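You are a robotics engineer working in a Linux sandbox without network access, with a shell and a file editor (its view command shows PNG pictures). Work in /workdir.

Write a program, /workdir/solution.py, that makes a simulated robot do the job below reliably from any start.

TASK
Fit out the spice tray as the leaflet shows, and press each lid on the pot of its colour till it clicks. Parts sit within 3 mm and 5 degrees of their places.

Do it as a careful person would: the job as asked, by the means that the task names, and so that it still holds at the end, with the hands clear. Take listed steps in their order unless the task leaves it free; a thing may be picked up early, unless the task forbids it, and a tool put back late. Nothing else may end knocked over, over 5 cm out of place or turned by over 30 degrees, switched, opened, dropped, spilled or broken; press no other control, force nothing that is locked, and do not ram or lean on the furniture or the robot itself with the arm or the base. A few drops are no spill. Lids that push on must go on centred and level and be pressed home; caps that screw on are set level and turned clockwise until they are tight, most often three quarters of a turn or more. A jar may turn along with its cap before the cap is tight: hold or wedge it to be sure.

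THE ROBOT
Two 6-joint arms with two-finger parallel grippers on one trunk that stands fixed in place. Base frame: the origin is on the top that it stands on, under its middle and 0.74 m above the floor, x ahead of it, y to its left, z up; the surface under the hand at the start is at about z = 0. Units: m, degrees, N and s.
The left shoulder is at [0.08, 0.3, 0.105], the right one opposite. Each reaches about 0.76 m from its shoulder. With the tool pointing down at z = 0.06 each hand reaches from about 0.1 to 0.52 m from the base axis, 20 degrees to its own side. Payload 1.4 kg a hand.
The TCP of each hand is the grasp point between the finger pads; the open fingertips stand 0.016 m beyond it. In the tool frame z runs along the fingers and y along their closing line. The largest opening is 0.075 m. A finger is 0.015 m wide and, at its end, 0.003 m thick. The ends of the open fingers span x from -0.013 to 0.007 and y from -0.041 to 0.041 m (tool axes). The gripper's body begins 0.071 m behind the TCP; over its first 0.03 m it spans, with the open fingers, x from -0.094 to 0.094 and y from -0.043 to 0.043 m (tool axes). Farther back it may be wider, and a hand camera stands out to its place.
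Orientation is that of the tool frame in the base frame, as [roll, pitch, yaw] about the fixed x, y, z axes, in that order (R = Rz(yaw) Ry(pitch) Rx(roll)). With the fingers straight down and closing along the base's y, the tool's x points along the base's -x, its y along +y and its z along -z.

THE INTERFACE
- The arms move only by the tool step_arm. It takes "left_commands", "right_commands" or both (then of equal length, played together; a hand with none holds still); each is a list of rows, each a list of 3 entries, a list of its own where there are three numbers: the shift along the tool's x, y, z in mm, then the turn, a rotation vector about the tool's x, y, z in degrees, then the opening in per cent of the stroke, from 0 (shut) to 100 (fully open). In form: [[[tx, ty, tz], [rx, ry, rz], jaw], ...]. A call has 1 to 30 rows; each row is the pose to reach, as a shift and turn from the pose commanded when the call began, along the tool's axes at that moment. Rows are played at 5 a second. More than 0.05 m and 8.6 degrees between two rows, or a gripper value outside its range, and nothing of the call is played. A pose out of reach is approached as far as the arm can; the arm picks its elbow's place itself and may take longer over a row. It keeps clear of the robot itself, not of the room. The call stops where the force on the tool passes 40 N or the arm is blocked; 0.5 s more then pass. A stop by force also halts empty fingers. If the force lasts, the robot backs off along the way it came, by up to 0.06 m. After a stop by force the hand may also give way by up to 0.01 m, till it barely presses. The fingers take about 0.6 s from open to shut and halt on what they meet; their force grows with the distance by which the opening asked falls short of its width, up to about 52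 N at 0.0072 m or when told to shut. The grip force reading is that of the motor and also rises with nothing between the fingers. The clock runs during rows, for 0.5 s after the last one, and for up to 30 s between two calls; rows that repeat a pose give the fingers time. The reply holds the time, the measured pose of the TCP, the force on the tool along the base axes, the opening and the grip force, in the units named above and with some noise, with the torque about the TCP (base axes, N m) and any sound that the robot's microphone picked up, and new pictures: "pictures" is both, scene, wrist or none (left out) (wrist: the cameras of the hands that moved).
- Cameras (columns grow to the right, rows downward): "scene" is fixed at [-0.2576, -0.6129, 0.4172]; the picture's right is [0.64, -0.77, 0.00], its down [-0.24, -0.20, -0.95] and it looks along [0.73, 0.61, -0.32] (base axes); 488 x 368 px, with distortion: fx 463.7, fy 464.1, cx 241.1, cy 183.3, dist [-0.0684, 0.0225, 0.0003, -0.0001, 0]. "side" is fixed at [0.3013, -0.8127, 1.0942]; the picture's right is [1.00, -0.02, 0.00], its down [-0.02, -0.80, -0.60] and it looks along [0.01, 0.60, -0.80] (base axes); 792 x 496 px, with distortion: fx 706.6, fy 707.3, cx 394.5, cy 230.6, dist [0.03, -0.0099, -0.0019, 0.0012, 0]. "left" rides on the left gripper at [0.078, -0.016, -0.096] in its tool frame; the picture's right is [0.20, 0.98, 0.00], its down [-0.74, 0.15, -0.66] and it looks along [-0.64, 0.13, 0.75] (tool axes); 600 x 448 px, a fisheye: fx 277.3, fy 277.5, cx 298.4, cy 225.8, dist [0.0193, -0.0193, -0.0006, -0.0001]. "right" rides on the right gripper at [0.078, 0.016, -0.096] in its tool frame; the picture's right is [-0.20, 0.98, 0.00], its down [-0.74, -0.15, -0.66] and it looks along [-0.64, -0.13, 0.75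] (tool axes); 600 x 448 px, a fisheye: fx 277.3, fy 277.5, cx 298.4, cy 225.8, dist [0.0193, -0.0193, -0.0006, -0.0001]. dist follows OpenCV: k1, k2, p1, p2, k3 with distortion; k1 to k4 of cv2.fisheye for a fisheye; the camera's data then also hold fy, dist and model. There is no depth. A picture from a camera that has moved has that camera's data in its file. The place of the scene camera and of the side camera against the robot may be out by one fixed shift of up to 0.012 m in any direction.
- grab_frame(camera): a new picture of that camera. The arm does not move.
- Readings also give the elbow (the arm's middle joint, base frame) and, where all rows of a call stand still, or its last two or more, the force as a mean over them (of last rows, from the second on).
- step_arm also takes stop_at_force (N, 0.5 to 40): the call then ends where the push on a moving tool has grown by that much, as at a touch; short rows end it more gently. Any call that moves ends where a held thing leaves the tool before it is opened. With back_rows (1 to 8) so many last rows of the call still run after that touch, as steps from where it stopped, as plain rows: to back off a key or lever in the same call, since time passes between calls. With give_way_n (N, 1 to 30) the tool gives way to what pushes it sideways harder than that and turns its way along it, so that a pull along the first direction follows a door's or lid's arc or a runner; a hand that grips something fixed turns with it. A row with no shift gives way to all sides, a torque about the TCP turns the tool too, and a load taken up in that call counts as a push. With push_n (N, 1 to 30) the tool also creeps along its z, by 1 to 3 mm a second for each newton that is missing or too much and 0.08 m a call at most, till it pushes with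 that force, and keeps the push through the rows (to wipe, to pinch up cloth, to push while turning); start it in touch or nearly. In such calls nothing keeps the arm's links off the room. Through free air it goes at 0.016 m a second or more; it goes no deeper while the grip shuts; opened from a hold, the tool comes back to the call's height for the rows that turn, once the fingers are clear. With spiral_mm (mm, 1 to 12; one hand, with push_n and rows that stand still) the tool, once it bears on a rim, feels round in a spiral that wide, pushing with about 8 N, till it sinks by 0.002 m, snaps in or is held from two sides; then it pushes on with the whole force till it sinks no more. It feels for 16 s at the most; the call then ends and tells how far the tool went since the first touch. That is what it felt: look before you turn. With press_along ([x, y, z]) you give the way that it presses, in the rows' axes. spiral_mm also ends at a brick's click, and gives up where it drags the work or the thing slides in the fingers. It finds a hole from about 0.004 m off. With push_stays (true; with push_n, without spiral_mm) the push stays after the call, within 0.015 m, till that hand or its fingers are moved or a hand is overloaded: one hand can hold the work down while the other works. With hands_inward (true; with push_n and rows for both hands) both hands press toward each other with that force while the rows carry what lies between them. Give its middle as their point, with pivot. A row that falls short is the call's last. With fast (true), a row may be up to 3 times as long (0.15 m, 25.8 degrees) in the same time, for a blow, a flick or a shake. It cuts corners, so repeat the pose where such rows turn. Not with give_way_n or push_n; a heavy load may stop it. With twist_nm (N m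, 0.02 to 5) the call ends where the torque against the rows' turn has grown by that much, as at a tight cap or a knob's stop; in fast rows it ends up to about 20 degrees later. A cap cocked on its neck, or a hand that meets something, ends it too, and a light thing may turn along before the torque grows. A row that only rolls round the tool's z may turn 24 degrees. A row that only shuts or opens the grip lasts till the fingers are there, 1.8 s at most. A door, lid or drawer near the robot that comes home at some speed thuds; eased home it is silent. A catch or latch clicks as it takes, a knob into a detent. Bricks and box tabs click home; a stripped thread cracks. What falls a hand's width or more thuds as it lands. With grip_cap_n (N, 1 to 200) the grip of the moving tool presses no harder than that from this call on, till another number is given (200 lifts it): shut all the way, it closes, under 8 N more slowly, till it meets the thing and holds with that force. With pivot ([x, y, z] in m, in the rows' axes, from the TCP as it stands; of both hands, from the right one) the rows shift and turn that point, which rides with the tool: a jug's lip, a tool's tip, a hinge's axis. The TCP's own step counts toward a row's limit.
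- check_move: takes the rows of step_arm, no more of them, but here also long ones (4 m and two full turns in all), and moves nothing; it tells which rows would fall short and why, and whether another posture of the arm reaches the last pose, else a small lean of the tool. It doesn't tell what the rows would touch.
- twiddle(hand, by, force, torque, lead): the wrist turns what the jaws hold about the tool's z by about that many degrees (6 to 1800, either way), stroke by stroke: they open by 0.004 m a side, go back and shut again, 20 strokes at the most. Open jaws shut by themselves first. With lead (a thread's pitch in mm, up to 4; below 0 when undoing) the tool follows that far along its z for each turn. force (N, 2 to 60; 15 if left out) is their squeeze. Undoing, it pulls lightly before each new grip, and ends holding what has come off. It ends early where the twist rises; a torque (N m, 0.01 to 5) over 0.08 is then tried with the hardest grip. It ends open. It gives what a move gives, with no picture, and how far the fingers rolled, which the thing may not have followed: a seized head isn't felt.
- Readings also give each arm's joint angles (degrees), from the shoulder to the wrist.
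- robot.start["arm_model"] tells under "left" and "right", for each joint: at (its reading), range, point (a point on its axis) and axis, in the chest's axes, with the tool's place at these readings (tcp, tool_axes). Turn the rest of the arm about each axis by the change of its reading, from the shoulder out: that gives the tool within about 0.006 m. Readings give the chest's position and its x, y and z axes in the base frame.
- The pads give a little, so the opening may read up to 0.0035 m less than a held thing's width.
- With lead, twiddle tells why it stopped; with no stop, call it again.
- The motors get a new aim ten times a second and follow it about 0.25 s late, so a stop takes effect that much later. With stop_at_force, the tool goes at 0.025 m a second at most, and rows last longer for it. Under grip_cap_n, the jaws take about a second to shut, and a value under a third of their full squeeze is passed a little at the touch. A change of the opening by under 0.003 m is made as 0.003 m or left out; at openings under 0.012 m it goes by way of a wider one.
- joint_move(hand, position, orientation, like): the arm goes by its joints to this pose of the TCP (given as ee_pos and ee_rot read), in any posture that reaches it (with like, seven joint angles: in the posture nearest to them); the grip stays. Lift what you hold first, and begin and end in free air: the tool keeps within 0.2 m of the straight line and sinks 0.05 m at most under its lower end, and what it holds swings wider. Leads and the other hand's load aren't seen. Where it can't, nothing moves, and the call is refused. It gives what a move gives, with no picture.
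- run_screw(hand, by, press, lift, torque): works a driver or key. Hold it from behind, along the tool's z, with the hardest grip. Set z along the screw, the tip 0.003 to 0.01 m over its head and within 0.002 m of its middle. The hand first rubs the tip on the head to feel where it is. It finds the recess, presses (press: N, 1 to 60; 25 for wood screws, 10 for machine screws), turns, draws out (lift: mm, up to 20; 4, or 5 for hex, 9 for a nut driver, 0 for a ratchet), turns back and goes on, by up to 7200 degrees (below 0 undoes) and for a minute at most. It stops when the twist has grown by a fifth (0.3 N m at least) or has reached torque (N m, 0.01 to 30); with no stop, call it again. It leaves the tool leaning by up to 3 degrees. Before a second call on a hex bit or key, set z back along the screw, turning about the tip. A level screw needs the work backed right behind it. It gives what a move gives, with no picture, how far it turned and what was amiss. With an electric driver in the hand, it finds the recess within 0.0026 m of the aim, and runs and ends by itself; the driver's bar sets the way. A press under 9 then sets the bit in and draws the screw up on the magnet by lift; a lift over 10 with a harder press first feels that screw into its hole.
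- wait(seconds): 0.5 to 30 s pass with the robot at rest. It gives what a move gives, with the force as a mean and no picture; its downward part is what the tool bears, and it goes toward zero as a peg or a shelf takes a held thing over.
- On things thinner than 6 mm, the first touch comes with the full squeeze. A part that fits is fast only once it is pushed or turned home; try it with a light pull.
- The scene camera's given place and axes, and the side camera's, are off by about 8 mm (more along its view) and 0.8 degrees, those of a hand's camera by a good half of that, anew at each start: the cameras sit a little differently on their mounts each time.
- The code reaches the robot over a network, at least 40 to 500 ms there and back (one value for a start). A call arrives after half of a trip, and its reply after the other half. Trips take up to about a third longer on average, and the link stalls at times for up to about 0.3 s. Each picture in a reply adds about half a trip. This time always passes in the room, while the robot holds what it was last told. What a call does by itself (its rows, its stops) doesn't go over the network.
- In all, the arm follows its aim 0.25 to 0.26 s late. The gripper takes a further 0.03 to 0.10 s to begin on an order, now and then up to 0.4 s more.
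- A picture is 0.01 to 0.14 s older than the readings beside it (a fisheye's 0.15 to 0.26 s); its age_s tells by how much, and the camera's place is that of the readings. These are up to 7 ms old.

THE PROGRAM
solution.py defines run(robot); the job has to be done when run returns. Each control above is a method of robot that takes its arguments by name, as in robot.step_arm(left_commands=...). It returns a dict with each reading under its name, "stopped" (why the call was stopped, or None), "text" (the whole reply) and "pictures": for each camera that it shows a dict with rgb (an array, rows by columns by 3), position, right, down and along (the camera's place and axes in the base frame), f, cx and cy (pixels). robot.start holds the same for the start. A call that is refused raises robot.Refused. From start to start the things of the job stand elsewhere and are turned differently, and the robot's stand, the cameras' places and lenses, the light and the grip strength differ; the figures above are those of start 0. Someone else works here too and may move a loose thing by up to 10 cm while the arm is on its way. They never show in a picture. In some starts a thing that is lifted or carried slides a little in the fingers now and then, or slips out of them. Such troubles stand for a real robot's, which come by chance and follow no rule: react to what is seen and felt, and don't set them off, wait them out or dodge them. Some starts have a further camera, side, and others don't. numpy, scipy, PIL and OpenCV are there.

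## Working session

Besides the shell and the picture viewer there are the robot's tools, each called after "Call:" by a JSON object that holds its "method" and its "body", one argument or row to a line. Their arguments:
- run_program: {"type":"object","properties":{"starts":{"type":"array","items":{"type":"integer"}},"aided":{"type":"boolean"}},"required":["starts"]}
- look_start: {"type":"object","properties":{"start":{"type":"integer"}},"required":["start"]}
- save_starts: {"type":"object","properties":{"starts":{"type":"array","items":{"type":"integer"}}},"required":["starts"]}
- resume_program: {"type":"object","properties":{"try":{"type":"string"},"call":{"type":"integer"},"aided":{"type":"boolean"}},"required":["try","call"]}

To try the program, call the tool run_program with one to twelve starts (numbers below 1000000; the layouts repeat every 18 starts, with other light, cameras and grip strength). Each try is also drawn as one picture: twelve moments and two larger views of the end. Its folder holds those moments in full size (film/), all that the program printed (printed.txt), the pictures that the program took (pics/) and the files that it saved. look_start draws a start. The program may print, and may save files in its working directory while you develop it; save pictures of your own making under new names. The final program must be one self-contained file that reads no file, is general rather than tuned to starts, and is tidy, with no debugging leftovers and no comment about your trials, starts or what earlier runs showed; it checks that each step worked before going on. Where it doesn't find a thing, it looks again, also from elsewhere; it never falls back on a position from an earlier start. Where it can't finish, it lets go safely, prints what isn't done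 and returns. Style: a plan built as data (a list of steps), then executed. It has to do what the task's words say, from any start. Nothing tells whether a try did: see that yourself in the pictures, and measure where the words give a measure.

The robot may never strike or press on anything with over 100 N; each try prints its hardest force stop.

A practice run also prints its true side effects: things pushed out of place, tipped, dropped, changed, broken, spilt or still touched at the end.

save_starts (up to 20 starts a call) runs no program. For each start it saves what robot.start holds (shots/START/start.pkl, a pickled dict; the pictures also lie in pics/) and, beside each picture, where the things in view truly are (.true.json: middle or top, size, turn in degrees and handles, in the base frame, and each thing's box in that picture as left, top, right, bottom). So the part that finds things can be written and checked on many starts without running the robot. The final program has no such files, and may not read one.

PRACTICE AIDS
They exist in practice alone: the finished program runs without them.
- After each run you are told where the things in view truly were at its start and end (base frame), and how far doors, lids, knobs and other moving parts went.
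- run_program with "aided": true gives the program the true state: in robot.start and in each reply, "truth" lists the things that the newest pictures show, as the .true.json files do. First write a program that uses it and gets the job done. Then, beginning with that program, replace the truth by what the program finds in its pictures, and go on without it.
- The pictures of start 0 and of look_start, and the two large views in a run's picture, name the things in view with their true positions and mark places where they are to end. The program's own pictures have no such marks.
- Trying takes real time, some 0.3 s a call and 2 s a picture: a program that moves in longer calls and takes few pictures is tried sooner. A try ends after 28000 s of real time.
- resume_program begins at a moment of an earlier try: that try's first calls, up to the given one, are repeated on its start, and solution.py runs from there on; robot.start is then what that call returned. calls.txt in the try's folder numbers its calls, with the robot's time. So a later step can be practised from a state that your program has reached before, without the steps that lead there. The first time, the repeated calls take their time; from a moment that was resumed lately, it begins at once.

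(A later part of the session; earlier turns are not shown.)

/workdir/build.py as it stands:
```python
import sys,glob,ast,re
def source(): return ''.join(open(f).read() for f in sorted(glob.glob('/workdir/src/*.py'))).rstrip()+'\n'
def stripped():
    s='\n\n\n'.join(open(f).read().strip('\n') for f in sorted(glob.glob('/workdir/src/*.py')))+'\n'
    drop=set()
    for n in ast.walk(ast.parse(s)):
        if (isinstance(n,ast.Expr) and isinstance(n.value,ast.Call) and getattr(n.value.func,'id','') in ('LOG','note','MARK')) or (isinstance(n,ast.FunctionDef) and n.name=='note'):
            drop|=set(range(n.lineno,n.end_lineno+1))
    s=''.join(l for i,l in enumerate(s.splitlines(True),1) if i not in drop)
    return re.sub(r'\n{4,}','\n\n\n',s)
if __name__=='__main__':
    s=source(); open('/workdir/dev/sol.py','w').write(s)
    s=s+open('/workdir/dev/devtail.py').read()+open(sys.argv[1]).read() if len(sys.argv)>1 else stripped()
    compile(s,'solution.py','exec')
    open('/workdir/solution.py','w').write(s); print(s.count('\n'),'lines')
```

```bash
cd /workdir && cat src/i_skills.py
```

```text
# ---------------------------------------------------------------- moving parts

DIRECT_COST = 12        # the cost above which a part is first stood up on a free spot


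def lift(arm):
    """Raise the hand straight up, or else back it off along its fingers; return the view."""
    pose = shift(HOVER * Z) @ arm.pose
    if arm.margin(pose) < 0:
        pose = arm.pose @ shift(-HOVER * Z)
    return arm.go(pose, look=True)


def approach(bench, grasp):
    """Bring the open hand to just short of a grasp; return the view from there."""
    return bench.travel(grasp.arm, grasp.pose @ grasp.hold @ shift(-HOVER * Z), grasp.opening)


def grip(bench, part, grasp, view):
    """Go on to shut the fingers on a part, steering by the camera."""
    arm, pose = grasp.arm, grasp.pose
    for height in (15 * MM, 0):
        if not bench.confirm(part, view):
            raise Setback(f"the {part.name} is not where it was")
        pose = nearest_spin(part, part.pose, pose)
        change = to_step(inverse(grasp.pose) @ pose)
        if norm(change[:3]) > 18 * MM or norm(change[3:]) > 12 * DEG:
            raise Setback(f"the {part.name} lies otherwise than it seemed")
        if height:
            view = arm.go(pose @ grasp.hold @ shift(-height * Z), look=True)
    arm.settle(pose @ grasp.hold, 1.5 * MM, PINCH)
    if distance_between(arm.pose, pose @ grasp.hold) > 7 * MM:
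        raise Setback(f"the hand does not get to the {part.name}")
    if by_edges(part, grasp.width):
        press(arm, pose @ grasp.hold, 3, 0.1)
    part.merit = 0
    shut(part, grasp, pose)


def shut(part, grasp, pose):
    """Shut the fingers on a part that is at a pose."""
    arm = grasp.arm
    arm.load, arm.grip, arm.span = part, between_pads(part, inverse(arm.pose) @ pose), grasp.width
    arm.squeeze(0)
    LOG("grasp miss", md(to_step(arm.grip @ grasp.hold)), "width", arm.width, arm.read("grip_force"))
    if not arm.holds():
        release(arm)
        raise Setback(f"the fingers missed the {part.name}")


def by_edges(part, width):
    return not part.round and width > 10 * MM


def take(bench, part, grasp):
    """Pick a part up; return the arm that holds it."""
    part.tried.append((grasp.pose @ grasp.hold, 8))
    grip(bench, part, grasp, approach(bench, grasp))
    arm, start = grasp.arm, grasp.arm.pose
    view = lift(arm)
    if arm.snagged() or distance_between(arm.pose, start) < HOVER / 3:
        arm.go(start, gain=0, pace=0.3)
        release(arm)
        raise Setback(f"the {part.name} does not come free")
    if not bench.confirm_load(view):
        raise Setback(f"the {part.name} is not in the hand")
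    return arm


def release(arm):
    arm.squeeze(release_width(max(arm.span, arm.width)))
    arm.load.pose = arm.pose @ arm.grip
    arm.load = None


def surroundings(bench, part):
    """The things that the hand has to come close to in the tray, and all the others."""
    close = [bench.tray] + [other for other in bench.parts if other.placed and not other.round]
    return close, bench.known(part, *close)


def goals_of(bench, step):
    poses = bench.tray.pose @ step.place @ spins(step.part, 36)
    return poses, np.zeros(len(poses))


def set_aside(bench, arm):
    """Put the held part down on a free spot, as nearly upright as the hold allows."""
    part, others = arm.load, bench.known(arm.load)
    goals = resting_goals(bench.arms, part, others)
    (cost,), (goal,) = best_puts(arm, part, inverse(arm.grip)[None], arm.span, goals, [], others)
    LOG("aside", cost, origin(goal) / MM, tilt_of(goal) / DEG)
    if cost == np.inf:
        raise Setback(f"there is no way to put the {part.name} down")
    view = bench.travel(arm, shift(HOVER * Z) @ goal @ inverse(arm.grip))
    if not bench.confirm_load(view) and not arm.holds():
        raise Setback(f"the {part.name} has slipped")
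    arm.go(goal @ inverse(arm.grip), pace=0.3)
    arm.go(arm.loaded(arm.target, -1.5 * Z, part.centre), gain=0, pace=0.3)
    release(arm)
    arm.go(arm.pose @ shift(-HOVER * Z), opening=STROKE)
    part.merit = 0 if part.round else SURE


def shove(bench, part):
    """Push a part that is hemmed in out into the open; tell whether there was a way to."""
    cost, pose, way, arm = min(((*best_shove(arm, part, bench.known(part)), arm) for arm in bench.arms),
                               key=lambda plan: plan[0])
    LOG("shove", arm.side, cost, origin(pose) / MM, way / MM)
    if cost < np.inf:
        bench.travel(arm, shift(HOVER * Z) @ pose, 0)
        arm.settle(pose, 2 * MM, FINGERTIP)
        part.pose, part.merit = shift(way / 2) @ part.pose, 0
        arm.go(shift(way) @ pose, pace=0.15)
        lift(arm)
    return cost < np.inf


def hand_over(bench, giver):
    """Pass a divider that is held by its edges to the other hand; return that arm."""
    part, taker = giver.load, bench.fellow(giver)
    grasp = best_handover(giver, taker)
    LOG("handover", grasp.cost, origin(grasp.pose) / MM)
    if grasp.cost == np.inf:
        raise Setback(f"the {part.name} cannot be handed over")
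    if not bench.confirm_load(bench.travel(giver, grasp.pose @ inverse(giver.grip))):
        raise Setback(f"the {part.name} has slipped")
    tool = part.pose @ grasp.hold
    route = route_to(taker, tool @ shift(-2 * HOVER * Z), grasp.opening, bench.known(part))
    try:
        taker.follow(route, grasp.opening)
        taker.settle(tool @ shift(-HOVER * Z), 1 * MM, PINCH)
        taker.settle(tool, 1.5 * MM, PINCH)
        shut(part, grasp, part.pose)
        release(giver)
        giver.go(giver.pose @ shift(-2 * HOVER * Z), pace=0.5)
    finally:
        view = taker.go(taker.pose @ shift(-HOVER * Z), look=True, pace=0.5)
    if not bench.confirm_load(view):
        raise Setback(f"the {part.name} is not in the hand")
    return taker


def fetch(bench, step):
    """Get a part into a hand that can bring it to its place; stand it elsewhere first if need be."""
    part = step.part
    for _ in range(4):
        if part.merit < SURE:
            bench.find(part)
        close, others = surroundings(bench, part)
        grasp = bench.choose_grasp(part, goals_of(bench, step), close, others, True, limit=DIRECT_COST)
        LOG("plan", part.name, grasp and (grasp.arm.side, round(grasp.cost, 1)))
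        if grasp:
            return take(bench, part, grasp)
        task = part, resting_goals(bench.arms, part, close + others), [], close + others, False
        detour = bench.choose_grasp(*task)
        if not detour and part.round and part.tried and shove(bench, part):
            continue
        detour = detour or bench.choose_grasp(*task, 8 * MM)
        LOG("detour", part.name, detour and (detour.arm.side, round(detour.cost, 1), detour.width, detour.opening))
        if not detour:
            break
        arm = take(bench, part, detour)
        if by_edges(part, arm.span):
            return arm
        set_aside(bench, arm)
    part.merit = 0
    raise Setback(f"the {part.name} cannot be grasped")


def bring(bench, step):
    """Hold a part over its place; return the arm and the place, turned as suits the hold."""
    arm = next((arm for arm in bench.arms if arm.load is step.part), None) or fetch(bench, step)
    if by_edges(step.part, arm.span):
        arm = hand_over(bench, arm)
    (cost,), (goal,) = best_puts(arm, step.part, inverse(arm.grip)[None], arm.span,
                                 goals_of(bench, step), *surroundings(bench, step.part))
    LOG("put", cost)
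    if cost == np.inf:
        set_aside(bench, arm)
        raise Setback(f"the {step.part.name} is not held as it has to be")
    place = inverse(bench.tray.pose) @ goal
    measure(bench, bench.travel(arm, shift((HOVER + 5 * MM) * Z) @ goal @ inverse(arm.grip)), place)
    return arm, place


def check_tray(bench, view):
    if not bench.confirm_tray(view):
        raise Setback("the tray is not where it was")


def measure(bench, view, place):
    """The pose of the held part against its place, from views that show both."""
    check_tray(bench, view)
    if not bench.confirm_load(view, *[bench.testimony()] if bench.witness else []):
        raise Setback(f"the {view.arm.load.name} has slipped")
    miss = inverse(bench.tray.pose @ place) @ view.arm.load.pose
    LOG("measure", md(to_step(miss)), "F", view.arm.read("contact_force"))
    return miss


def over(bench, arm, place, height):
    """The tool's pose that has the held part at a height over its place."""
    return bench.tray.pose @ place @ shift(height * Z) @ inverse(arm.grip)


def steer(bench, arm, place, height):
    """Move the held part to a height over its place; return the view from there."""
    view = arm.go(over(bench, arm, place, height), look=True, pace=0.3)
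    measure(bench, view, place)
    return view


def align(bench, arm, place, height, tolerance):
    """Hold the part still at a height over its place, as the camera shows it."""
    for _ in range(4):
        arm.settle(over(bench, arm, place, height), 0.7 * tolerance, origin(arm.grip))
        miss = origin(measure(bench, arm.look(), place)) - height * Z
        if norm(miss * [1, 1, 0.5]) < tolerance:
            break


def press(arm, pose, force, pace=0.2):
    """Push the held part straight down with a force; the pose is the tool's where it comes to bear."""
    arm.go(arm.loaded(pose, -force * Z, origin(pose @ shift(PINCH))), gain=0, pace=pace)
    LOG("press", force, arm.read("contact_force"), "snap" in arm.reply["text"], md(to_step(inverse(pose) @ arm.pose)))


def leave(bench, arm, place):
    """Let the held part go at its place, and return the view from above it."""
    part = arm.load
    arm.ease()
    release(arm)
    view = lift(arm)
    part.pose = bench.tray.pose @ place
    return view


def miss_of(bench, part, view, place):
    """How far a part that stands in the tray is from its place, in the tray's axes."""
    check_tray(bench, view)
    part.pose = bench.tray.pose @ beside(bench, part, place)
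    if not bench.confirm_placed(part, view):
        raise Setback(f"the {part.name} is not seen in its place")
    miss = origin(beside(bench, part, place) - place)
    LOG("MISS", part.name, miss / MM, view.arm.read("contact_force"))
    return miss


def beside(bench, part, place):
    """A place in the tray, shifted level to where a part is."""
    return shift(origin(inverse(bench.tray.pose) @ part.pose - place) * [1, 1, 0]) @ place


# ---------------------------------------------------------------- dividers

CREEP = 0.03
RIM = TRAY_TOP - TRAY_FLOOR
FLUSH = 2.2 * MM        # how far an end of a divider may stand proud


def ends_of(divider):
    """The lower corners of a divider: the one near the hand's camera, and the far one."""
    return divider.corners[:, 0].max() * np.array([-X, X])


def thread(bench, arm, place):
    """Slide the held divider's far end into its groove, then swing the near end into its own."""
    ends = ends_of(arm.load)
    sink = 0            # how much lower to aim (mm), as friction in the joints holds the hand up

    def slanted(ahead, far, near, sway=0.0, swing=0.0):
        """The tool's pose with the lower corners so far over the rim (all in mm)."""
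        corner = shift(ends[1] + RIM * Z + np.array([ahead, sway, far - min(sink, 12)]) * MM)
        angles = np.arcsin(np.array([-swing, near - far]) * MM / norm(2 * ends[1]))
        return (bench.tray.pose @ place @ corner @ turn(Z, angles[0]) @ turn(Y, angles[1])
                @ shift(ends[0]) @ inverse(arm.grip))

    def move(*poses, gain=0.0, pace=2 * CREEP):
        """Move, and return how far the near and the far corner are from their grooves' mouths (mm)."""
        miss = measure(bench, arm.go(*poses, look=True, gain=gain, pace=pace), place)
        near, far = (carry(miss, ends) - ends - RIM * Z) / MM
        far[0] -= far[2] * miss[0, 2]
        LOG("CORNERS near", near, "far", far)
        return near, far

    near, far = move(slanted(-10, 8, 28), gain=1, pace=0.3)
    sway, swing = 7, 0
    for _ in range(18):
        if far[2] > -2 or far[0] > 2.5:         # the far end is not down inside the tray
            swing = sink = 0
            arm.go(shift(8 * MM * Z) @ arm.target, slanted(-10, 8, 28), gain=0, pace=0.3)
            near, far = move(slanted(-10, -7, 15), gain=1, pace=0.3)
        elif far[0] < -5.5:                     # it has not reached the wall
            near, far = move(slanted(2, -7, 15), gain=0.7)
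        elif far[0] < -2:                       # it bears on the wall beside the groove
            sway = min(sway + 3, 22)
            near, far = move(slanted(2, -7, 15, -np.sign(far[1]) * sway), slanted(2, -7, 15), pace=CREEP)
        elif near[2] > 7:                       # it is in, and the near end is still high
            near, far = move(slanted(5, -8, 3), pace=0.3)
            sink += 4 * (near[2] > 7)
        elif near[2] > -2.5:                    # the near end hovers over the rim or bears on it
            swing = np.clip(swing - near[1] - 3 * np.sign(near[1]) * (near[2] < 1), -10, 10)
            near, far = move(slanted(5, -13, -5, 0, swing))
            sink += 3 * (near[2] > 1.5)
        else:
            arm.go(slanted(0, -12, -12), gain=0, pace=0.1)
            return
    raise Setback(f"the {arm.load.name} does not find its grooves")


def slot(bench, step):
    """Set a divider into its grooves and slide it down."""
    if step.part.placed:
        return
    arm, place = bring(bench, step)
    bench.post_witness(arm, bench.tray.pose @ place)
    thread(bench, arm, place)
    step.part.placed = True
    for force in (2, 3, 5):
        press(arm, over(bench, arm, place, 0), force, 0.1)
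        if carry(measure(bench, arm.look(), place), ends_of(step.part))[:, 2].max() < FLUSH:
            break
        arm.go(*scattered(arm.target, 8 * MM)[::-1], gain=0, pace=0.2)
    leave(bench, arm, place)


def poke(bench, part, spot):
    """Press with shut fingers on a part's upper edge, at a pose given in the tray's frame."""
    tools = (spot @ spins(part, 2)[:, None] @ turn(Y, np.arange(-30, 31, 10) * DEG)
             @ FINGERS_DOWN @ shift(-FINGERTIP)).reshape(1, -1, 4, 4)
    plans = [(arm, *best_poses(arm, bench.tray.pose @ shift(4 * MM * Z) @ tools, HOVER * Z, 0,
                               *surroundings(bench, part))) for arm in bench.arms]
    arm, _, (choice,) = min(plans, key=score_of)
    tool = tools[0, choice]
    check_tray(bench, bench.travel(arm, bench.tray.pose @ shift(HOVER * Z) @ tool, 0))
    arm.settle(bench.tray.pose @ shift(5 * MM * Z) @ tool, 1 * MM, FINGERTIP)
    press(arm, bench.tray.pose @ tool, 8, 0.1)
    arm.ease()
    lift(arm)
    return arm


def tamp(bench, step):
    """See from the side that a divider is fully down, and press on its higher end till it is."""
    part, worker = step.part, bench.arms[0]
    for _ in range(5):
        home = bench.tray.pose @ step.place
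        if not bench.witness:
            bench.park(worker)
            bench.post_witness(worker, home)
        pose, support = refit([bench.testimony()], part, home @ shift(np.outer((0, 5, 12, 20), MM * Z)),
                              (0.3, 0.1, 4, 0.1, 3, 0.1), bench.known(part), home)
        heights = carry(inverse(home) @ pose, ends_of(part))[:, 2]
        LOG("HEIGHTS", heights / MM, support)
        if support < 0.3:
            raise Setback(f"the {part.name} is not seen in its grooves")
        if heights.max() < FLUSH:
            part.pose = home
            return
        share = np.clip((heights[1] - heights[0]) / (4 * MM), -0.6, 0.6)
        spot = pose @ shift(share * ends_of(part)[1] + RIM * Z)
        worker = poke(bench, part, inverse(bench.tray.pose) @ spot)
    raise Setback(f"the {part.name} does not go fully down")


# ---------------------------------------------------------------- pots and lids

PLAY = 5.8 * MM         # how far from the middle of its cell a pot can stand
# Where to try a lid, from its seeming seat.  The camera judges worst along its line of sight, x.
NUDGES = np.array([(0.5, 0, 0), (3, 0, 0), (1.5, 2, 0), (1.5, -2, 0), (-2.5, 0, 0), (5, 0, 0)]) * MM
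ASIDE = shift(15 * MM * X)      # where a held lid leaves the camera a view of its pot


def inspect(bench, step):
    """Look from several sides whether a pot that was let go stands in its cell."""
    pot = step.part
    pot.pose = bench.tray.pose @ beside(bench, pot, step.place)
    views = bench.look_at(bench.nearest_arm(pot.centre), pot.centre, 0.18)
    if not any(bench.confirm_tray(view) and bench.confirm_placed(pot, view) for view in views):
        pot.placed = False
        raise Setback(f"the {pot.name} does not stand in its cell")


def stand(bench, step):
    """Lower a pot into the middle of its cell."""
    pot = step.part
    if pot.placed:
        return inspect(bench, step)
    arm, place = bring(bench, step)
    align(bench, arm, place, RIM + 4 * MM, 1.5 * MM)
    arm.settle(over(bench, arm, place, 3 * MM), 1 * MM, origin(arm.grip), gain=0)
    if distance_between(arm.pose, over(bench, arm, place, 3 * MM)) > 10 * MM:
        raise Setback(f"the {pot.name} is caught on the rim of its cell")
    pot.placed = True
    arm.go(shift(-4 * MM * Z) @ arm.target, gain=0, pace=0.2)
    miss_of(bench, pot, leave(bench, arm, place), place)


def recentre(bench, arm, place, home):
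    """Shift a pot, held by its lid, till it stands in the middle of its cell's floor."""
    lid = arm.load
    for _ in range(5):
        press(arm, home, 2)
        view = arm.look()
        if not 1.1 * MM < norm(miss_of(bench, lid, view, place)) < PLAY:
            break
        arm.grip = inverse(view.tool) @ lid.pose
        arm.ease()
        arm.settle(over(bench, arm, place, 2 * MM), 0.8 * MM, origin(arm.grip), gain=0)
        home = shift(-2 * MM * Z) @ arm.target


def clicks(bench, arm, pot, home):
    """Press the held lid home; it is fast if it is heard to click or the pot comes up with it."""
    for force in (21, 26):
        press(arm, home, force)
        if "snap" in arm.reply["text"]:
            return True
    view = arm.go(home, shift(12 * MM * Z) @ home, look=True, gain=0, pace=0.3)
    measure(bench, view, np.eye(4))
    hanging, standing = (
        refit([view], pot, [pose], (1, 1, 1, 1, 1, 1), bench.known(pot))[1]
        for pose in (arm.load.pose @ shift((PLUG_DEPTH - POT_HEIGHT) * Z), pot.pose))
    arm.go(home, gain=0, pace=0.2)
    return hanging > standing


def cap(bench, step):
    """Set a lid on its pot and press it till it clicks; as long as it lands on the rim, try beside."""
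    lid, pot = step.part, step.base
    if lid.placed:
        return
    arm, place = bring(bench, step)
    aside = place @ ASIDE if arm.margin(over(bench, arm, place @ ASIDE, 30 * MM)) > 0 else place
    for nudge in NUDGES:
        bench.confirm_placed(pot, steer(bench, arm, aside, 30 * MM))
        seat = beside(bench, pot, place) @ shift(nudge)
        steer(bench, arm, seat, 16 * MM)
        align(bench, arm, seat, PLUG_DEPTH + 3 * MM, 1.2 * MM)
        home = shift(-(PLUG_DEPTH + 3 * MM) * Z) @ arm.target
        press(arm, home, 2, 0.1)
        if -5 * MM < measure(bench, arm.look(), seat)[2, 3] < 3.2 * MM and clicks(bench, arm, pot, home):
            break
        arm.go(shift(16 * MM * Z) @ home, gain=0, pace=0.3)
    else:
        raise Setback(f"the {lid.name} does not go on its pot")
    unite(lid, pot)
    pot.pose = bench.tray.pose @ shift((PLUG_DEPTH - POT_HEIGHT) * Z) @ place
    recentre(bench, arm, place, home)
    leave(bench, arm, place)


def trim(bench, step):
    """See that a capped pot stands in the middle of its cell, and shift it there if it does not."""
    lid = step.part
    grasp = bench.choose_grasp(lid, goals_of(bench, step), *surroundings(bench, lid), True)
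    if not grasp:
        raise Setback(f"the {lid.name} cannot be reached")
    arm, view = grasp.arm, approach(bench, grasp)
    place = nearest_spin(lid, step.place, inverse(bench.tray.pose) @ grasp.pose)
    for tolerance in (1.4 * MM, 1.8 * MM, 2.2 * MM):
        if norm(miss_of(bench, lid, view, place)) < tolerance:
            return
        grip(bench, lid, grasp, view)
        recentre(bench, arm, place, arm.target)
        view = leave(bench, arm, place)
    raise Setback(f"the {step.base.name} is not in the middle of its cell")


# ---------------------------------------------------------------- setbacks

def recover(bench, afresh):
    """Get the hands up and clear, note a part that has left them as lost, and see to the tray.

    Afresh, a held part is put down, so that it is taken with a new hold.
    """
    bench.witness = None
    for arm in bench.arms:
        arm.ease()
        if arm.load:
            arm.squeeze(0)
            arm.load.dropped = arm.width < 1.5 * MM
            if arm.load.dropped or arm.load.placed:
                release(arm)
        view = lift(arm) if origin(arm.pose)[2] < 0.1 else arm.look()
        if arm.load and (not bench.confirm_load(view) or afresh):
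            set_aside(bench, arm)
    if bench.tray.pose is not None and bench.tray.merit < TRAY_SEEN:
        bench.find_tray()


def withdraw(bench):
    """Put down what the hands still hold, and park them."""
    for arm in bench.arms:
        if arm.load:
            set_aside(bench, arm)
        bench.park(arm)
```

```bash
cd /workdir && sed -n 373,430p runs/046_start147/dev.txt; grep -n "black" runs/046_start147/dev.txt | tail; echo; grep -n -i "snap\|click" runs/046_start147/calls.txt | head -20
```

```text
[338 t0] plan black lid ('left', np.float64(2.2))
[339 t755] confirm black lid l moved [ 1.8 -0.5 -1.5 -0.   0.9  0.1] z 16.1 tilt 1.5 [0.71 0.61]
[340 t757] confirm black lid l moved [-0.  -0.7  0.4 -0.2  0.5  0.1] z 16.5 tilt 2.0 [0.59 0.52]
[342 t760] grasp miss [ 0.01 -0.01  0.36 -0.02  0.02 -0.13] width 0.0145 57.4
[343 t762] load black lid l moved [ 0.3 -0.   0.3  0.  -0.5 -0. ] z 49.1 tilt 1.7 [0.82 0.82]
[343 t762] put 0.9566454009880574
[344 t765] tray tray l moved [ 0.2  1.3  0.1  0.1 -0.  -0. ] z 1.1 tilt 0.1 [0.86]
[344 t765] load black lid l moved [-0.  0. -0. -0.  0.  0.] z 87.9 tilt 0.3 [0.5  0.54]
[344 t765] measure [ 1.97 -1.25 41.96 -0.25 -0.22 -0.01] F [-0.9  0.8 -1.2]
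[345 t768] tray tray l moved [ 0.4  0.6  0.2 -0.  -0.2  0.2] z 1.3 tilt 0.1 [0.82]
[345 t768] load black lid l moved [ 0.  0. -0. -0.  0.  0.] z 75.9 tilt 0.3 [0.5  0.58]
[345 t768] measure [-1.22 -1.53 29.55 -0.34  0.04 -0.02] F [-0.2 -0.5 -0.8]
[345 t768] placed black pot l moved [ 0.4  0.5  0.  -0.  -0.  -0. ] z 9.4 tilt 0.1 [0.8]
[346 t772] tray tray l moved [-0.6 -1.3  0.2  0.   0.1 -0.2] z 1.5 tilt 0.1 [0.85]
[346 t772] load black lid l moved [-2.1 -0.1  2.4  0.   1.2 -0. ] z 56.9 tilt 2.0 [0.61 0.61]
[346 t772] measure [ 2.42  2.37 10.46  0.17  1.89  0.16] F [ 1.7 -1.  -0.5]
[349 t776] tray tray l moved [ 0.1 -0.4 -0.2  0.  -0.   0. ] z 1.3 tilt 0.1 [0.89]
[349 t776] load black lid l moved [ 0.   0.1 -0.  -0.   0.   0. ] z 54.4 tilt 0.1 [0.62 0.63]
[349 t776] measure [-0.17  1.03  8.16  0.05 -0.03  0.13] F [ 0.  -0.2 -0.8]
[350 t779] press 2 [0.5 0.4 2.4] False [ 1.74 -0.02 -2.4  -0.16 -0.01  0.06]
[351 t780] tray tray l moved [ 0.2  0.1 -0.1  0.1  0.   0.1] z 1.1 tilt 0.2 [0.88]
[351 t780] load black lid l moved [ 0.  0.  0. -0. -0.  0.] z 48.5 tilt 0.2 [0.51 0.61]
[351 t780] measure [-2.52  0.12  2.42  0.11 -0.07 -0.13] F [-0.8  0.8  2.6]
[352 t784] press 21 [-0.2  0.1 21.5] False [ 2.64  0.21  0.36 -0.18  0.59 -0.04]
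[353 t785] press 26 [-0.3  0.8 25.3] False [ 5.07  0.41  2.3  -0.06  0.99  0.06]
[354 t788] tray tray l moved [-0.3  0.1  0.  -0.1  0.  -0. ] z 1.1 tilt 0.1 [0.87]
[354 t788] load black lid l moved [ 0.  0. -0. -0. -0.  0.] z 58.5 tilt 0.1 [0.33 0.57]
[354 t788] measure [ 54.2  -28.58  57.42  -0.07  -0.13 -40.02] F [0.4 0.1 0.1]
[356 t792] press 2 [-1.2  0.5  1.9] False [ 0.87 -0.8  -1.55  0.03 -0.31  0.06]
[357 t793] tray tray l moved [ 0.  -0.1 -0.   0.   0.  -0. ] z 1.1 tilt 0.1 [0.91]
[357 t793] placed black lid l moved [ 0.4 -0.3  0.   0.  -0.  -0. ] z 46.0 tilt 0.1 [0.63]
[357 t793] MISS black lid [-1.44 -1.28  0.  ] [ 0.  -0.2  1.3]
[362 t800] press 2 [-2.9  1.4 -0.2] False [ 1.05 -1.1  -0.13 -0.08  0.    0.2 ]
[363 t802] tray tray l moved [ 1.   0.9 -0.2 -0.   0.1  0.2] z 0.9 tilt 0.2 [0.87]
[363 t802] placed black lid l moved [ 0.7 -0.8  0.   0.   0.  -0. ] z 45.8 tilt 0.2 [0.6]
[363 t802] MISS black lid [-1.41 -1.27  0.  ] [-0.2  0.3  1.7]
[367 t808] press 2 [-0.5 -1.1  3.6] False [ 0.79 -0.08 -0.28 -0.02 -0.09  0.  ]
[368 t810] tray tray l moved [-0.   0.2  0.  -0.  -0.1 -0. ] z 1.0 tilt 0.1 [0.87]
[368 t810] placed black lid l moved [-0.3 -1.   0.   0.   0.  -0. ] z 45.9 tilt 0.1 [0.49]
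[368 t810] MISS black lid [-1.02 -0.7   0.  ] [ 0.6 -0.4  3. ]
[372 t816] press 2 [0.8 0.  3.5] False [ 0.18  0.24 -0.04  0.    0.01  0.1 ]
[373 t817] tray tray l moved [-0.1 -0.3  0.   0.   0.  -0.1] z 1.0 tilt 0.1 [0.85]
[373 t817] placed black lid l moved [-1.  -1.6  0.   0.   0.   0. ] z 45.9 tilt 0.1 [0.5]
[373 t817] MISS black lid [-1.05 -0.76  0.  ] [ 0.5 -1.   3.1]
[380 t826] press 2 [-2.8  1.3  1.6] False [ 1.07  0.57  0.11 -0.01  0.21  0.  ]
[381 t828] tray tray l moved [-0.4 -0.1  0.1  0.   0.  -0.1] z 1.1 tilt 0.1 [0.83]
[381 t828] placed black lid l moved [-0.5 -2.   0.   0.   0.  -0. ] z 46.0 tilt 0.1 [0.45]
[381 t828] MISS black lid [-1.27 -1.15  0.  ] [-0.5  0.4  2.1]
[388 t838] checkpoint s16
[390 t0] plan orange lid ('left', np.float64(1.8))
[391 t842] confirm orange lid l moved [ 0.5 -0.2 -2.1 -0.2  0.8 -0.2] z 17.3 tilt 1.6 [0.67 0.6 ]
[392 t844] confirm orange lid l moved [ 0.3 -0.3 -0.3 -0.3  0.2  0. ] z 16.9 tilt 1.9 [0.65 0.59]
[394 t848] grasp miss [1.01 0.   0.72 0.   0.22 0.02] width 0.0143 57.2
[395 t850] load orange lid l moved [-0.4  0.  -1.1 -0.   0.2  0. ] z 49.5 tilt 2.6 [0.7 0.7]
[395 t850] put 1.3567266905928215
[396 t854] tray tray l moved [-1.6 -0.1  0.2 -0.   0.3 -0.1] z 1.3 tilt 0.4 [0.8]
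[396 t854] load orange lid l moved [ 1.1 -0.1 -1.7  0.  -0.9  0. ] z 89.2 tilt 1.2 [0.72 0.72]
[396 t854] measure [-0.76 -1.58 43.04 -0.35 -1.46  0.1 ] F [1.1 0.2 0.2]
419:[381 t828] placed black lid l moved [-0.5 -2.   0.   0.   0.  -0. ] z 46.0 tilt 0.1 [0.45]
420:[381 t828] MISS black lid [-1.27 -1.15  0.  ] [-0.5  0.4  2.1]
501:[453 t956] placed black lid l moved [-0.9 -1.2  0.   0.   0.  -0. ] z 45.9 tilt 0.1 [0.46]
502:[453 t956] MISS black lid [-1.1  -1.11  0.  ] [-1.3  0.6  0. ]
504:[453 t956] placed black lid l moved [ 0.2  0.1  0.   0.   0.  -0. ] z 45.9 tilt 0.1 [0.48]
506:[454 t960] placed black lid l moved [-0.2 -0.2  0.   0.   0.   0. ] z 46.3 tilt 0.1 [0.49]
510:[459 t968] placed black lid l moved [-1.3  0.2  0.   0.   0.  -0. ] z 45.9 tilt 0.1 [0.52]
511:[459 t968] MISS black lid [0.31 0.29 0.  ] [-0.8  1.   4.1]
513:[462 t973] placed black lid l moved [-0.2  1.2 -0.   0.   0.  -0. ] z 46.0 tilt 0.2 [0.66]
514:[462 t973] MISS black lid [-0.08  1.21  0.  ] [-0.3  0.5 -0.9]
```

```bash
cd /workdir && for s in 165 136; do echo == $s; n=$(grep -n "plan black lid" runs/046_start$s/dev.txt | head -1 | cut -d: -f1); sed -n "$n,$((n+60))p" runs/046_start$s/dev.txt | cut -c1-170; done
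```

```text
== 165
[384 t0] plan black lid ('left', np.float64(3.5))
[385 t851] confirm black lid l moved [ 1.1  1.7 -0.  -0.2  0.7  0.1] z 16.5 tilt 1.3 [0.8  0.63]
[386 t852] confirm black lid l moved [ 0.1  0.1 -1.  -0.4  0.7  0.1] z 15.5 tilt 2.0 [0.69 0.48]
[389 t857] grasp miss [ 0.96 -0.03  2.05 -0.12  0.12 -0.32] width 0.0143 56.4
[390 t859] load black lid l moved [-0.   0.1 -0.9  0.   0.2 -0. ] z 47.8 tilt 2.8 [0.74 0.74]
[390 t859] put 1.1471282742459654
[391 t863] tray tray l moved [ 0.3  0.2  1.3 -0.  -0.2  0.4] z 0.8 tilt 0.1 [0.84]
[391 t863] load black lid l moved [ 0.  -0.1 -0.  -0.   0.   0. ] z 87.7 tilt 0.3 [0.75 0.8 ]
[391 t863] measure [ 0.75 -0.04 41.7   0.04 -0.22 -0.07] F [-0.6  0.2  0.3]
[393 t866] tray tray l moved [ 0.2  0.1  0.1  0.1  0.1 -0. ] z 1.0 tilt 0.1 [0.84]
[393 t866] load black lid l moved [-0. -0.  0. -0.  0.  0.] z 76.4 tilt 0.3 [0.73 0.8 ]
[393 t866] measure [-0.88  0.69 30.35  0.01 -0.33 -0.07] F [-1.   0.   0.9]
[393 t866] placed black pot l moved [ 0.1 -0.2  0.  -0.  -0.  -0. ] z 9.1 tilt 0.1 [0.67]
[394 t870] tray tray l moved [ 0.6  0.3 -0.  -0.1 -0.1  0.1] z 1.0 tilt 0.1 [0.89]
[394 t870] load black lid l moved [ 0.  0. -0. -0. -0.  0.] z 57.2 tilt 0.6 [0.63 0.72]
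[394 t870] measure [ 0.99 -1.79 11.12 -0.12  0.69 -0.25] F [-1.   0.5 -1. ]
[396 t873] tray tray l moved [ 0.5  0.9  0.  -0.1 -0.   0.1] z 1.0 tilt 0.2 [0.85]
[396 t873] load black lid l moved [ 0. -0. -0. -0. -0.  0.] z 55.3 tilt 0.3 [0.59 0.7 ]
[396 t873] measure [ 0.56 -1.31  9.13  0.1  -0.05 -0.25] F [ 0.7 -0.5  0. ]
[401 t880] tray tray l moved [-0.3 -0.6  0.   0.2 -0.   0.1] z 1.0 tilt 0.2 [0.83]
[401 t880] load black lid l moved [ 0.  0. -0. -0. -0.  0.] z 54.2 tilt 0.2 [0.52 0.57]
[401 t880] measure [-0.55  0.8   8.06 -0.24 -0.13  0.03] F [ 0.8 -0.8 -1. ]
[402 t883] press 2 [ 1.9 -0.6  4.4] False [-0.07  0.36 -3.82  0.09  0.05 -0.01]
[403 t885] tray tray l moved [-0.1  0.1 -0.6 -0.1  0.1 -0.2] z 0.4 tilt 0.1 [0.86]
[403 t885] load black lid l moved [-0. -0.  0. -0. -0.  0.] z 49.7 tilt 0.1 [0.62 0.61]
[403 t885] measure [-1.26  1.05  4.24 -0.08 -0.03  0.08] F [ 1.4 -0.6  4.2]
[406 t891] tray tray l moved [-0.8 -1.1  0.5  0.1 -0.  -0.2] z 0.9 tilt 0.1 [0.86]
[406 t891] load black lid l moved [ 0. -0.  0. -0.  0.  0.] z 77.2 tilt 0.2 [0.72 0.77]
[406 t891] measure [-0.2   3.27 31.24  0.   -0.09  0.13] F [-1.6  0.9 -0.9]
[406 t891] placed black pot l moved [ 0.1 -0.1  0.  -0.  -0.  -0. ] z 9.0 tilt 0.1 [0.74]
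[407 t894] tray tray l moved [ 0.  -0.1 -0.  -0.1 -0.1  0.1] z 0.9 tilt 0.2 [0.86]
[407 t894] load black lid l moved [ 0.  0.  0. -0.  0.  0.] z 57.9 tilt 0.4 [0.66 0.72]
[407 t894] measure [-0.12  0.08 11.82  0.03  0.59  0.08] F [ 1.  -0.4  0.5]
[414 t903] tray tray l moved [ 0.3  0.6 -0.  -0.   0.1  0.1] z 0.9 tilt 0.2 [0.88]
[414 t903] load black lid l moved [ 0.4  0.  -0.7  0.   0.5 -0. ] z 54.2 tilt 0.1 [0.7 0.7]
[414 t903] measure [-0.06 -0.72  8.2   0.08  0.16 -0.2 ] F [ 0.1 -0.9  0.5]
[415 t906] press 2 [-0.1  0.1  3.7] False [ 1.22 -0.37  0.73 -0.02  0.39  0.03]
[416 t907] tray tray l moved [ 0.2  0.  -0.3  0.   0.1 -0.1] z 0.5 tilt 0.1 [0.87]
[416 t907] load black lid l moved [-1.8 -0.   1.8 -0.  -0.9  0. ] z 44.5 tilt 0.3 [0.61 0.61]
[416 t907] measure [ 0.46 -1.2  -1.14  0.12 -0.16 -0.04] F [0.2 0.1 3. ]
[417 t912] press 21 [ 0.5  0.2 21.8] True [ 6.8  -0.8   4.88  0.05  1.49  0.22]
[418 t915] press 2 [ 1.2 -0.8  2.6] False [ 2.56 -0.6   1.34  0.08  0.69  0.03]
[419 t917] tray tray l moved [-0.4 -0.4  0.1  0.  -0.2  0.1] z 0.6 tilt 0.2 [0.85]
[419 t917] placed black lid l moved [-2.7  1.8 -0.  -0.  -0.  -0. ] z 45.8 tilt 0.2 [0.74]
[419 t917] MISS black lid [-1.76  2.29  0.  ] [-0.8 -0.2  1.2]
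[423 t924] press 2 [ 0.4 -0.5  3.2] False [-0.26  0.51  0.01 -0.   -0.11  0.  ]
[424 t925] tray tray l moved [-0.2  0.1  0.3  0.1  0.2 -0.1] z 0.9 tilt 0.1 [0.87]
[424 t925] placed black lid l moved [-0.   0.1 -0.   0.  -0.  -0. ] z 45.8 tilt 0.1 [0.69]
[424 t925] MISS black lid [0.6 0.3 0. ] [ 1.3 -0.4  3.3]
[427 t931] checkpoint s16
[429 t0] plan orange lid ('left', np.float64(2.0))
[430 t936] confirm orange lid l moved [ 0.8  0.5 -2.9 -0.7  0.5  0.1] z 17.7 tilt 1.2 [0.79 0.73]
[431 t938] confirm orange lid l moved [ 0.1 -0.5  0.  -0.2  0.1  0. ] z 17.7 tilt 1.4 [0.7  0.64]
[433 t941] grasp miss [-0.16  0.01 -0.47  0.03 -0.1   0.19] width 0.0143 56.7
[434 t943] load orange lid l moved [-0.6  0.1 -0.7 -0.  -0.3  0. ] z 51.6 tilt 1.3 [0.91 0.91]
[434 t943] put 1.752004659608539
[436 t948] tray tray l moved [ 0.4  0.8 -0.1 -0.4 -0.  -0. ] z 0.8 tilt 0.3 [0.87]
[436 t948] load orange lid l moved [ 0.  -0.1 -0.   0.   0.  -0. ] z 92.1 tilt 0.7 [0.82 0.84]
[436 t948] measure [-0.45  1.17 46.19  0.09 -0.47  0.25] F [-1.5  0.8 -1. ]
[438 t952] tray tray l moved [-0.8 -0.7  0.3  0.3  0.  -0.1] z 1.1 tilt 0.0 [0.8]
[438 t952] load orange lid l moved [ 0.  0. -0.  0. -0. -0.] z 76.0 tilt 0.1 [0.82 0.79]
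== 136
[338 t0] plan black lid ('left', np.float64(3.4))
[339 t669] confirm black lid l moved [ 2.   1.1 -0.8  0.   0.7  0.1] z 14.9 tilt 2.2 [0.7  0.56]
[340 t670] confirm black lid l moved [ 0.  -0.7  0.4 -0.2  0.2  0.1] z 15.3 tilt 2.4 [0.69 0.52]
[342 t674] grasp miss [ 0.05 -0.01  2.44 -0.05 -0.06 -0.14] width 0.0143 51.4
[343 t675] load black lid l moved [ 0.  0.  0. -0. -0.  0.] z 44.5 tilt 2.5 [0.87 0.92]
[343 t675] put 0.8719876846018004
[344 t679] tray tray l moved [-1.1 -0.5  0.8  0.2  0.2  0.2] z 3.4 tilt 0.0 [0.83]
[344 t679] load black lid l moved [ 0.4  0.1 -0.4  0.  -0.1 -0. ] z 92.5 tilt 0.8 [0.69 0.69]
[344 t679] measure [ 1.63  3.36 44.12 -0.36 -0.62  0.32] F [-0.5  1.  -1.4]
[346 t682] tray tray l moved [ 0.1  0.   0.6  0.1 -0.1 -0. ] z 4.0 tilt 0.1 [0.9]
[346 t682] load black lid l moved [ 0.  -0.1 -0.  -0.  -0.   0. ] z 79.0 tilt 0.1 [0.62 0.69]
[346 t682] measure [-0.15 -0.65 29.96 -0.02 -0.09 -0.09] F [-0.8  1.4 -0.1]
[346 t682] placed black pot l moved [-0.1  0.5  0.  -0.  -0.  -0. ] z 12.1 tilt 0.1 [0.71]
[347 t685] tray tray l moved [-0.  -0.4 -0.3 -0.2  0.1 -0. ] z 3.6 tilt 0.1 [0.92]
[347 t685] load black lid l moved [-0.  0.  0. -0. -0.  0.] z 60.9 tilt 0.4 [0.52 0.53]
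[347 t685] measure [ 0.01  0.07 12.21  0.16  0.45 -0.15] F [ 0.9 -0.6  0.1]
[349 t689] tray tray l moved [ 0.1 -0.2  0.2 -0.   0.1  0.1] z 3.9 tilt 0.2 [0.89]
[349 t689] load black lid l moved [ 0. -0.  0. -0.  0.  0.] z 57.3 tilt 0.2 [0.5  0.57]
[349 t689] measure [-1.03  0.16  8.51  0.15  0.21 -0.14] F [-0.3 -0.7  0.7]
[350 t691] press 2 [ 0.8 -0.1  1.9] False [ 0.34  0.33 -4.32 -0.12 -0.05  0.2 ]
[351 t693] tray tray l moved [ 0.   0.4 -0.5  0.1 -0.1 -0. ] z 3.4 tilt 0.1 [0.87]
[351 t693] load black lid l moved [ 0.7  0.2 -1.2 -0.  -1.6  0. ] z 53.5 tilt 1.7 [0.7 0.7]
[351 t693] measure [-2.54  0.33  5.21  0.13 -1.77 -0.16] F [-1.2  0.8  1.9]
[354 t697] tray tray l moved [ 0.8  0.7  0.5  0.1 -0.1  0.3] z 3.9 tilt 0.1 [0.87]
[354 t697] load black lid l moved [-0.5 -0.1  0.8  0.   1.9 -0. ] z 79.0 tilt 1.4 [0.67 0.67]
[354 t697] measure [ 0.91 -2.33 30.1  -0.28  1.42 -0.21] F [-0.6  0.7 -0.5]
[354 t697] placed black pot l moved [ 0.1  0.1  0.  -0.  -0.  -0. ] z 11.9 tilt 0.1 [0.72]
[355 t701] tray tray l moved [-0.4 -0.4  0.1 -0.2  0.1 -0.2] z 4.0 tilt 0.1 [0.93]
[355 t701] load black lid l moved [-1.2 -0.1  1.4 -0.   4.2  0. ] z 60.3 tilt 4.6 [0.56 0.56]
[355 t701] measure [ 1.74  1.91 11.27  0.23  4.7   0.18] F [ 0.6 -0.7 -0.4]
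[359 t706] tray tray l moved [-0.2 -1.  -0.5 -0.1  0.1 -0. ] z 3.5 tilt 0.3 [0.95]
[359 t706] load black lid l moved [ 0. -0. -0.  0.  0. -0.] z 57.1 tilt 0.2 [0.5  0.59]
[359 t706] measure [-1.29  0.87  8.69  0.08 -0.09  0.13] F [ 0.6 -0.1  1. ]
[361 t710] tray tray l moved [-0.2 -0.1 -0.1  0.1 -0.  -0. ] z 3.4 tilt 0.2 [0.93]
[361 t710] load black lid l moved [-0. -0.  0.  0.  0. -0.] z 58.1 tilt 0.4 [0.51 0.59]
[361 t710] measure [-0.29  0.36  9.78  0.04 -0.34  0.07] F [-0.4  0.9  0.5]
[362 t712] press 2 [-0.1  1.   1.3] False [ 0.47 -0.27 -0.01 -0.2   0.12  0.19]
[363 t714] tray tray l moved [ 0.2  0.3 -0.  -0.  -0.   0. ] z 3.3 tilt 0.2 [0.86]
[363 t714] load black lid l moved [ 0. -0.  0.  0. -0. -0.] z 48.5 tilt 0.1 [0.55 0.73]
[363 t714] measure [-0.42 -0.13  0.15  0.12  0.07 -0.09] F [ 0.3 -0.1  0.6]
[364 t718] press 21 [ 0.7  0.8 20.7] True [ 7.09  1.24  4.   -0.42  1.63 -0.01]
[365 t722] press 2 [ 0.3  0.7 -0.7] False [ 1.52 -0.62  1.91 -0.06  0.51 -0.  ]
[366 t723] tray tray l moved [ 0.1  0.1 -0.1  0.  -0.1  0.1] z 3.3 tilt 0.1 [0.9]
[366 t723] placed black lid l moved [-2.   2.2 -0.   0.   0.  -0. ] z 48.3 tilt 0.1 [0.72]
[366 t723] MISS black lid [-2.25 -0.72  0.  ] [-1.   1.1 -0.2]
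[370 t728] press 2 [ 0.5 -0.5  2.3] False [ 0.98 -0.53 -0.57 -0.    0.3   0.  ]
[371 t730] tray tray l moved [ 0.8  0.7  0.2  0.1 -0.   0.2] z 3.4 tilt 0.1 [0.85]
[371 t730] placed black lid l moved [-0.   0.1 -0.   0.   0.  -0. ] z 48.4 tilt 0.1 [0.73]
[371 t730] MISS black lid [-2.13  0.    0.  ] [0.1 0.7 2.9]
[376 t736] press 2 [-2.2  2.2  1. ] False [ 1.77  0.26 -0.08  0.14  0.59  0.09]
[377 t738] tray tray l moved [-0.4 -0.3 -0.3 -0.   0.1 -0.2] z 3.2 tilt 0.2 [0.84]
[377 t738] placed black lid l moved [-0.  -0.1  0.  -0.   0.  -0. ] z 48.1 tilt 0.2 [0.74]
[377 t738] MISS black lid [-0.76  1.86  0.  ] [-0.8  0.2  1.7]
[381 t744] press 2 [ 0.4 -0.4  3.1] False [-0.32  0.11  0.17  0.   -0.19 -0.  ]
[382 t745] tray tray l moved [-0.1 -0.2 -0.1  0.   0.   0. ] z 3.1 tilt 0.2 [0.85]
[382 t745] placed black lid l moved [-0. -0. -0.  0.  0. -0.] z 48.0 tilt 0.2 [0.69]
[382 t745] MISS black lid [ 0.44 -0.08  0.  ] [ 1.2 -1.2  3.1]
[385 t750] checkpoint s16
[387 t0] plan orange lid ('left', np.float64(5.3))
[388 t755] confirm orange lid l moved [ 1.9 -4.2 -2.2  4.   3.4  1.2] z 13.2 tilt 53.5 [0.85 0.66]
[389 t756] confirm orange lid l moved [ 0.4  1.1 -0.4  3.6  4.3  0.5] z 12.0 tilt 47.9 [0.87 0.48]
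```

```bash
cd /workdir && cat dev/off.py; sed -n 350,358p runs/046_start147/calls.txt | cut -c1-400; ls runs/046_start147/pics | head -5; ls runs/046_start147/pics | wc -l; ls runs/046_start147/film
```

```text
"""offline helpers"""
import sys,os; sys.path[:0]=['/workdir','/workdir/dev']; os.chdir('/workdir')
import build; _t='/tmp/sol%d.py'%os.getpid(); open(_t,'w').write(build.source()); os.replace(_t,'/tmp/sol.py'); sys.path.insert(0,'/tmp')
from sol import *
import sol
from tools import *
np.set_printoptions(precision=2,suppress=True,linewidth=180)
class Fake:
    def __init__(s,start): s.start=start
def setup(run,cal=True):
    L=plog(run); rb=Fake(L[0][2]); arms={h:Arm(rb,h) for h in ('left','right')}
    for h,a in arms.items():
        if cal and not calibrate_camera(a,rb.start['pictures'][h]): print('finger fit failed',run,h)
    return L,arms
def view_at(L,arms,i,h=None):
    r=L[i][2]; h=h or [k for k in r['pictures'] if k in arms][0]; arms[h].reply=r; return View(arms[h],r['pictures'][h])
def all_views(L,arms): return [view_at(L,arms,i,h) for i in range(1,len(L)) for h in arms if h in (L[i][2].get('pictures') or {})]
def make(t):
    n=t['name'].split()
    if n[-1]=='tray': th=make_tray()
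    elif n[-1]=='divider': th=make_divider(t['name'])
    elif n[-1]=='pot': th=make_pot(n[0])
    elif n[-1]=='lid': th=make_lid(n[0])
    else: return None
    th.pose=shift(t['centre'])@turn(Z,t['yaw']*DEG)@shift(-th.middle); th.t=t; return th
def overlay(v,items,scale=2,box=None,g=.75):
    a=(255*(np.clip(v.image,0,255)/255)**g).astype(np.uint8); x0,y0,x1,y1=box or (0,0,600,448)
    x0=max(0,x0);y0=max(0,y0)
    a=cv2.resize(a[y0:y1,x0:x1],None,fx=scale,fy=scale,interpolation=cv2.INTER_CUBIC)
    for th,pose in items:
        p,_,_=visible_edges(v,th,pose,[])
        for u in v.project(carry(inverse(v.pose)@pose,p)):
            c=(int(round((u[0]-x0+.5)*scale-.5)),int(round((u[1]-y0+.5)*scale-.5))); cv2.circle(a,c,1 if scale>2 else 0,(0,255,255),-1)
    return a
def around(v,th,pose,r=60):
    u=v.project(origin(inverse(v.pose)@pose@shift(th.middle))); u=np.clip(u,[r,r],[600-r,448-r]).astype(int); return (u[0]-r,u[1]-r,u[0]+r,u[1]+r)
def mmdeg(s): return np.r_[s[:3]/MM,s[3:]/DEG]
RUNS=['007_start%d'%s for s in (20,21,22,23,24,26,30,31,32,33,34,35)]
_g=sol.__dict__; exec(open('/workdir/dev/devtail.py').read(),_g)
restore=_g['restore']; md=_g['md']; overlay2=_g['overlay']
def fits(run):
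    f=open(glob.glob(f'/workdir/runs/{run}*/fits.pk')[0],'rb'); L=[]
    while True:
        try: L.append(pickle.load(f))
        except Exception: return L
def thing_named(n):
    w=n.split(); return make_tray() if n=='tray' else make_divider(n) if w[-1]=='divider' else make_pot(w[0]) if w[-1]=='pot' else make_lid(w[0])
def show_fits(run,calls,scale=2,box=None,cols=2,base=0,out='pics/m.png'):
    """overlay of the logged fits at these calls"""
    L=plog(run); F=fits(run); ims=[]
    ck=sorted(glob.glob(f'/workdir/runs/{run}*/ck_*'))
    bench=_g['_U'](open(ck[0],'rb')).load()[1][0]
    for n in calls:
        fs=[f for f in F if f[0]==n]; r=L[n-base][2]; side=[k for k in r['pictures'] if k in('left','right')][0]
        arm=[a for a in bench.arms if a.side==side][0]; arm.reply=r; arm.load=None; v=View(arm,r['pictures'][side]); items=[]
        for f in fs:
            th=thing_named(f[2]); th.pose=v.pose@inverse(f[4])@f[7]
            if f[1]=='load': arm.load=th
            items.append(th)
        im=overlay2(v,[(t,t.pose,[o for o in items if o is not t]) for t in items],scale,box)
        cv2.putText(im,str(n),(5,18),0,.6,(255,255,0),2); ims.append(im)
    mosaic(ims,cols,out)
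def logged(run,base,sel=None):
    """(view, thing at logged pose in view's world, what, n) of logged fits"""
    L=plog(run); ck=sorted(glob.glob(f'/workdir/runs/{run}*/ck_*')); bench=_g['_U'](open(ck[0],'rb')).load()[1][0]; last=None
    for f in fits(run):
        if sel and not sel(f): continue
        if last!=f[0]:
            i=f[0]-base; r=L[i][2]; arm=[a for a in bench.arms if a.side==f[3]][0]; arm.reply=r if 'clock' in r and f[3]+'_ee_pos' in r else L[i-1][2]; v=View(arm,r['pictures'][f[3]]); last=f[0]
        th=thing_named(f[2]); th.pose=v.pose@inverse(f[4])@f[7]; arm.load=th if f[1]=='load' else None
        yield v,th,f[1],f[0]
_g['LOG']=lambda *a: None
def survey_views(run):
    bench,_=restore(run,'s0'); f=open(glob.glob(f'/workdir/runs/{run}*/log.pk')[0],'rb'); n0=int(glob.glob(f'/workdir/runs/{run}*/ck_s0_*')[0].split('_')[-1][:-3]); V=[]
    for i in range(n0+1):
        n,kw,r=pickle.load(f)
        for a in bench.arms:
            if i and a.side in (r.get('pictures') or {}): a.reply=r; V.append(View(a,r['pictures'][a.side]))
    return bench,V
350 778.6 s step_arm
351 780.0 s step_arm
352 783.6 s step_arm
353 785.0 s step_arm
354 788.0 s step_arm
355 790.6 s step_arm
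356 791.8 s step_arm
357 793.2 s step_arm
358 795.8 s step_arm
000_left.json
000_left.png
000_right.json
000_right.png
000_scene.json
444
00_0s.png
01_39s.png
02_66s.png
03_105s.png
04_186s.png
05_233s.png
06_329s.png
07_407s.png
08_564s.png
09_779s.png
10_863s.png
11_989s.png
```

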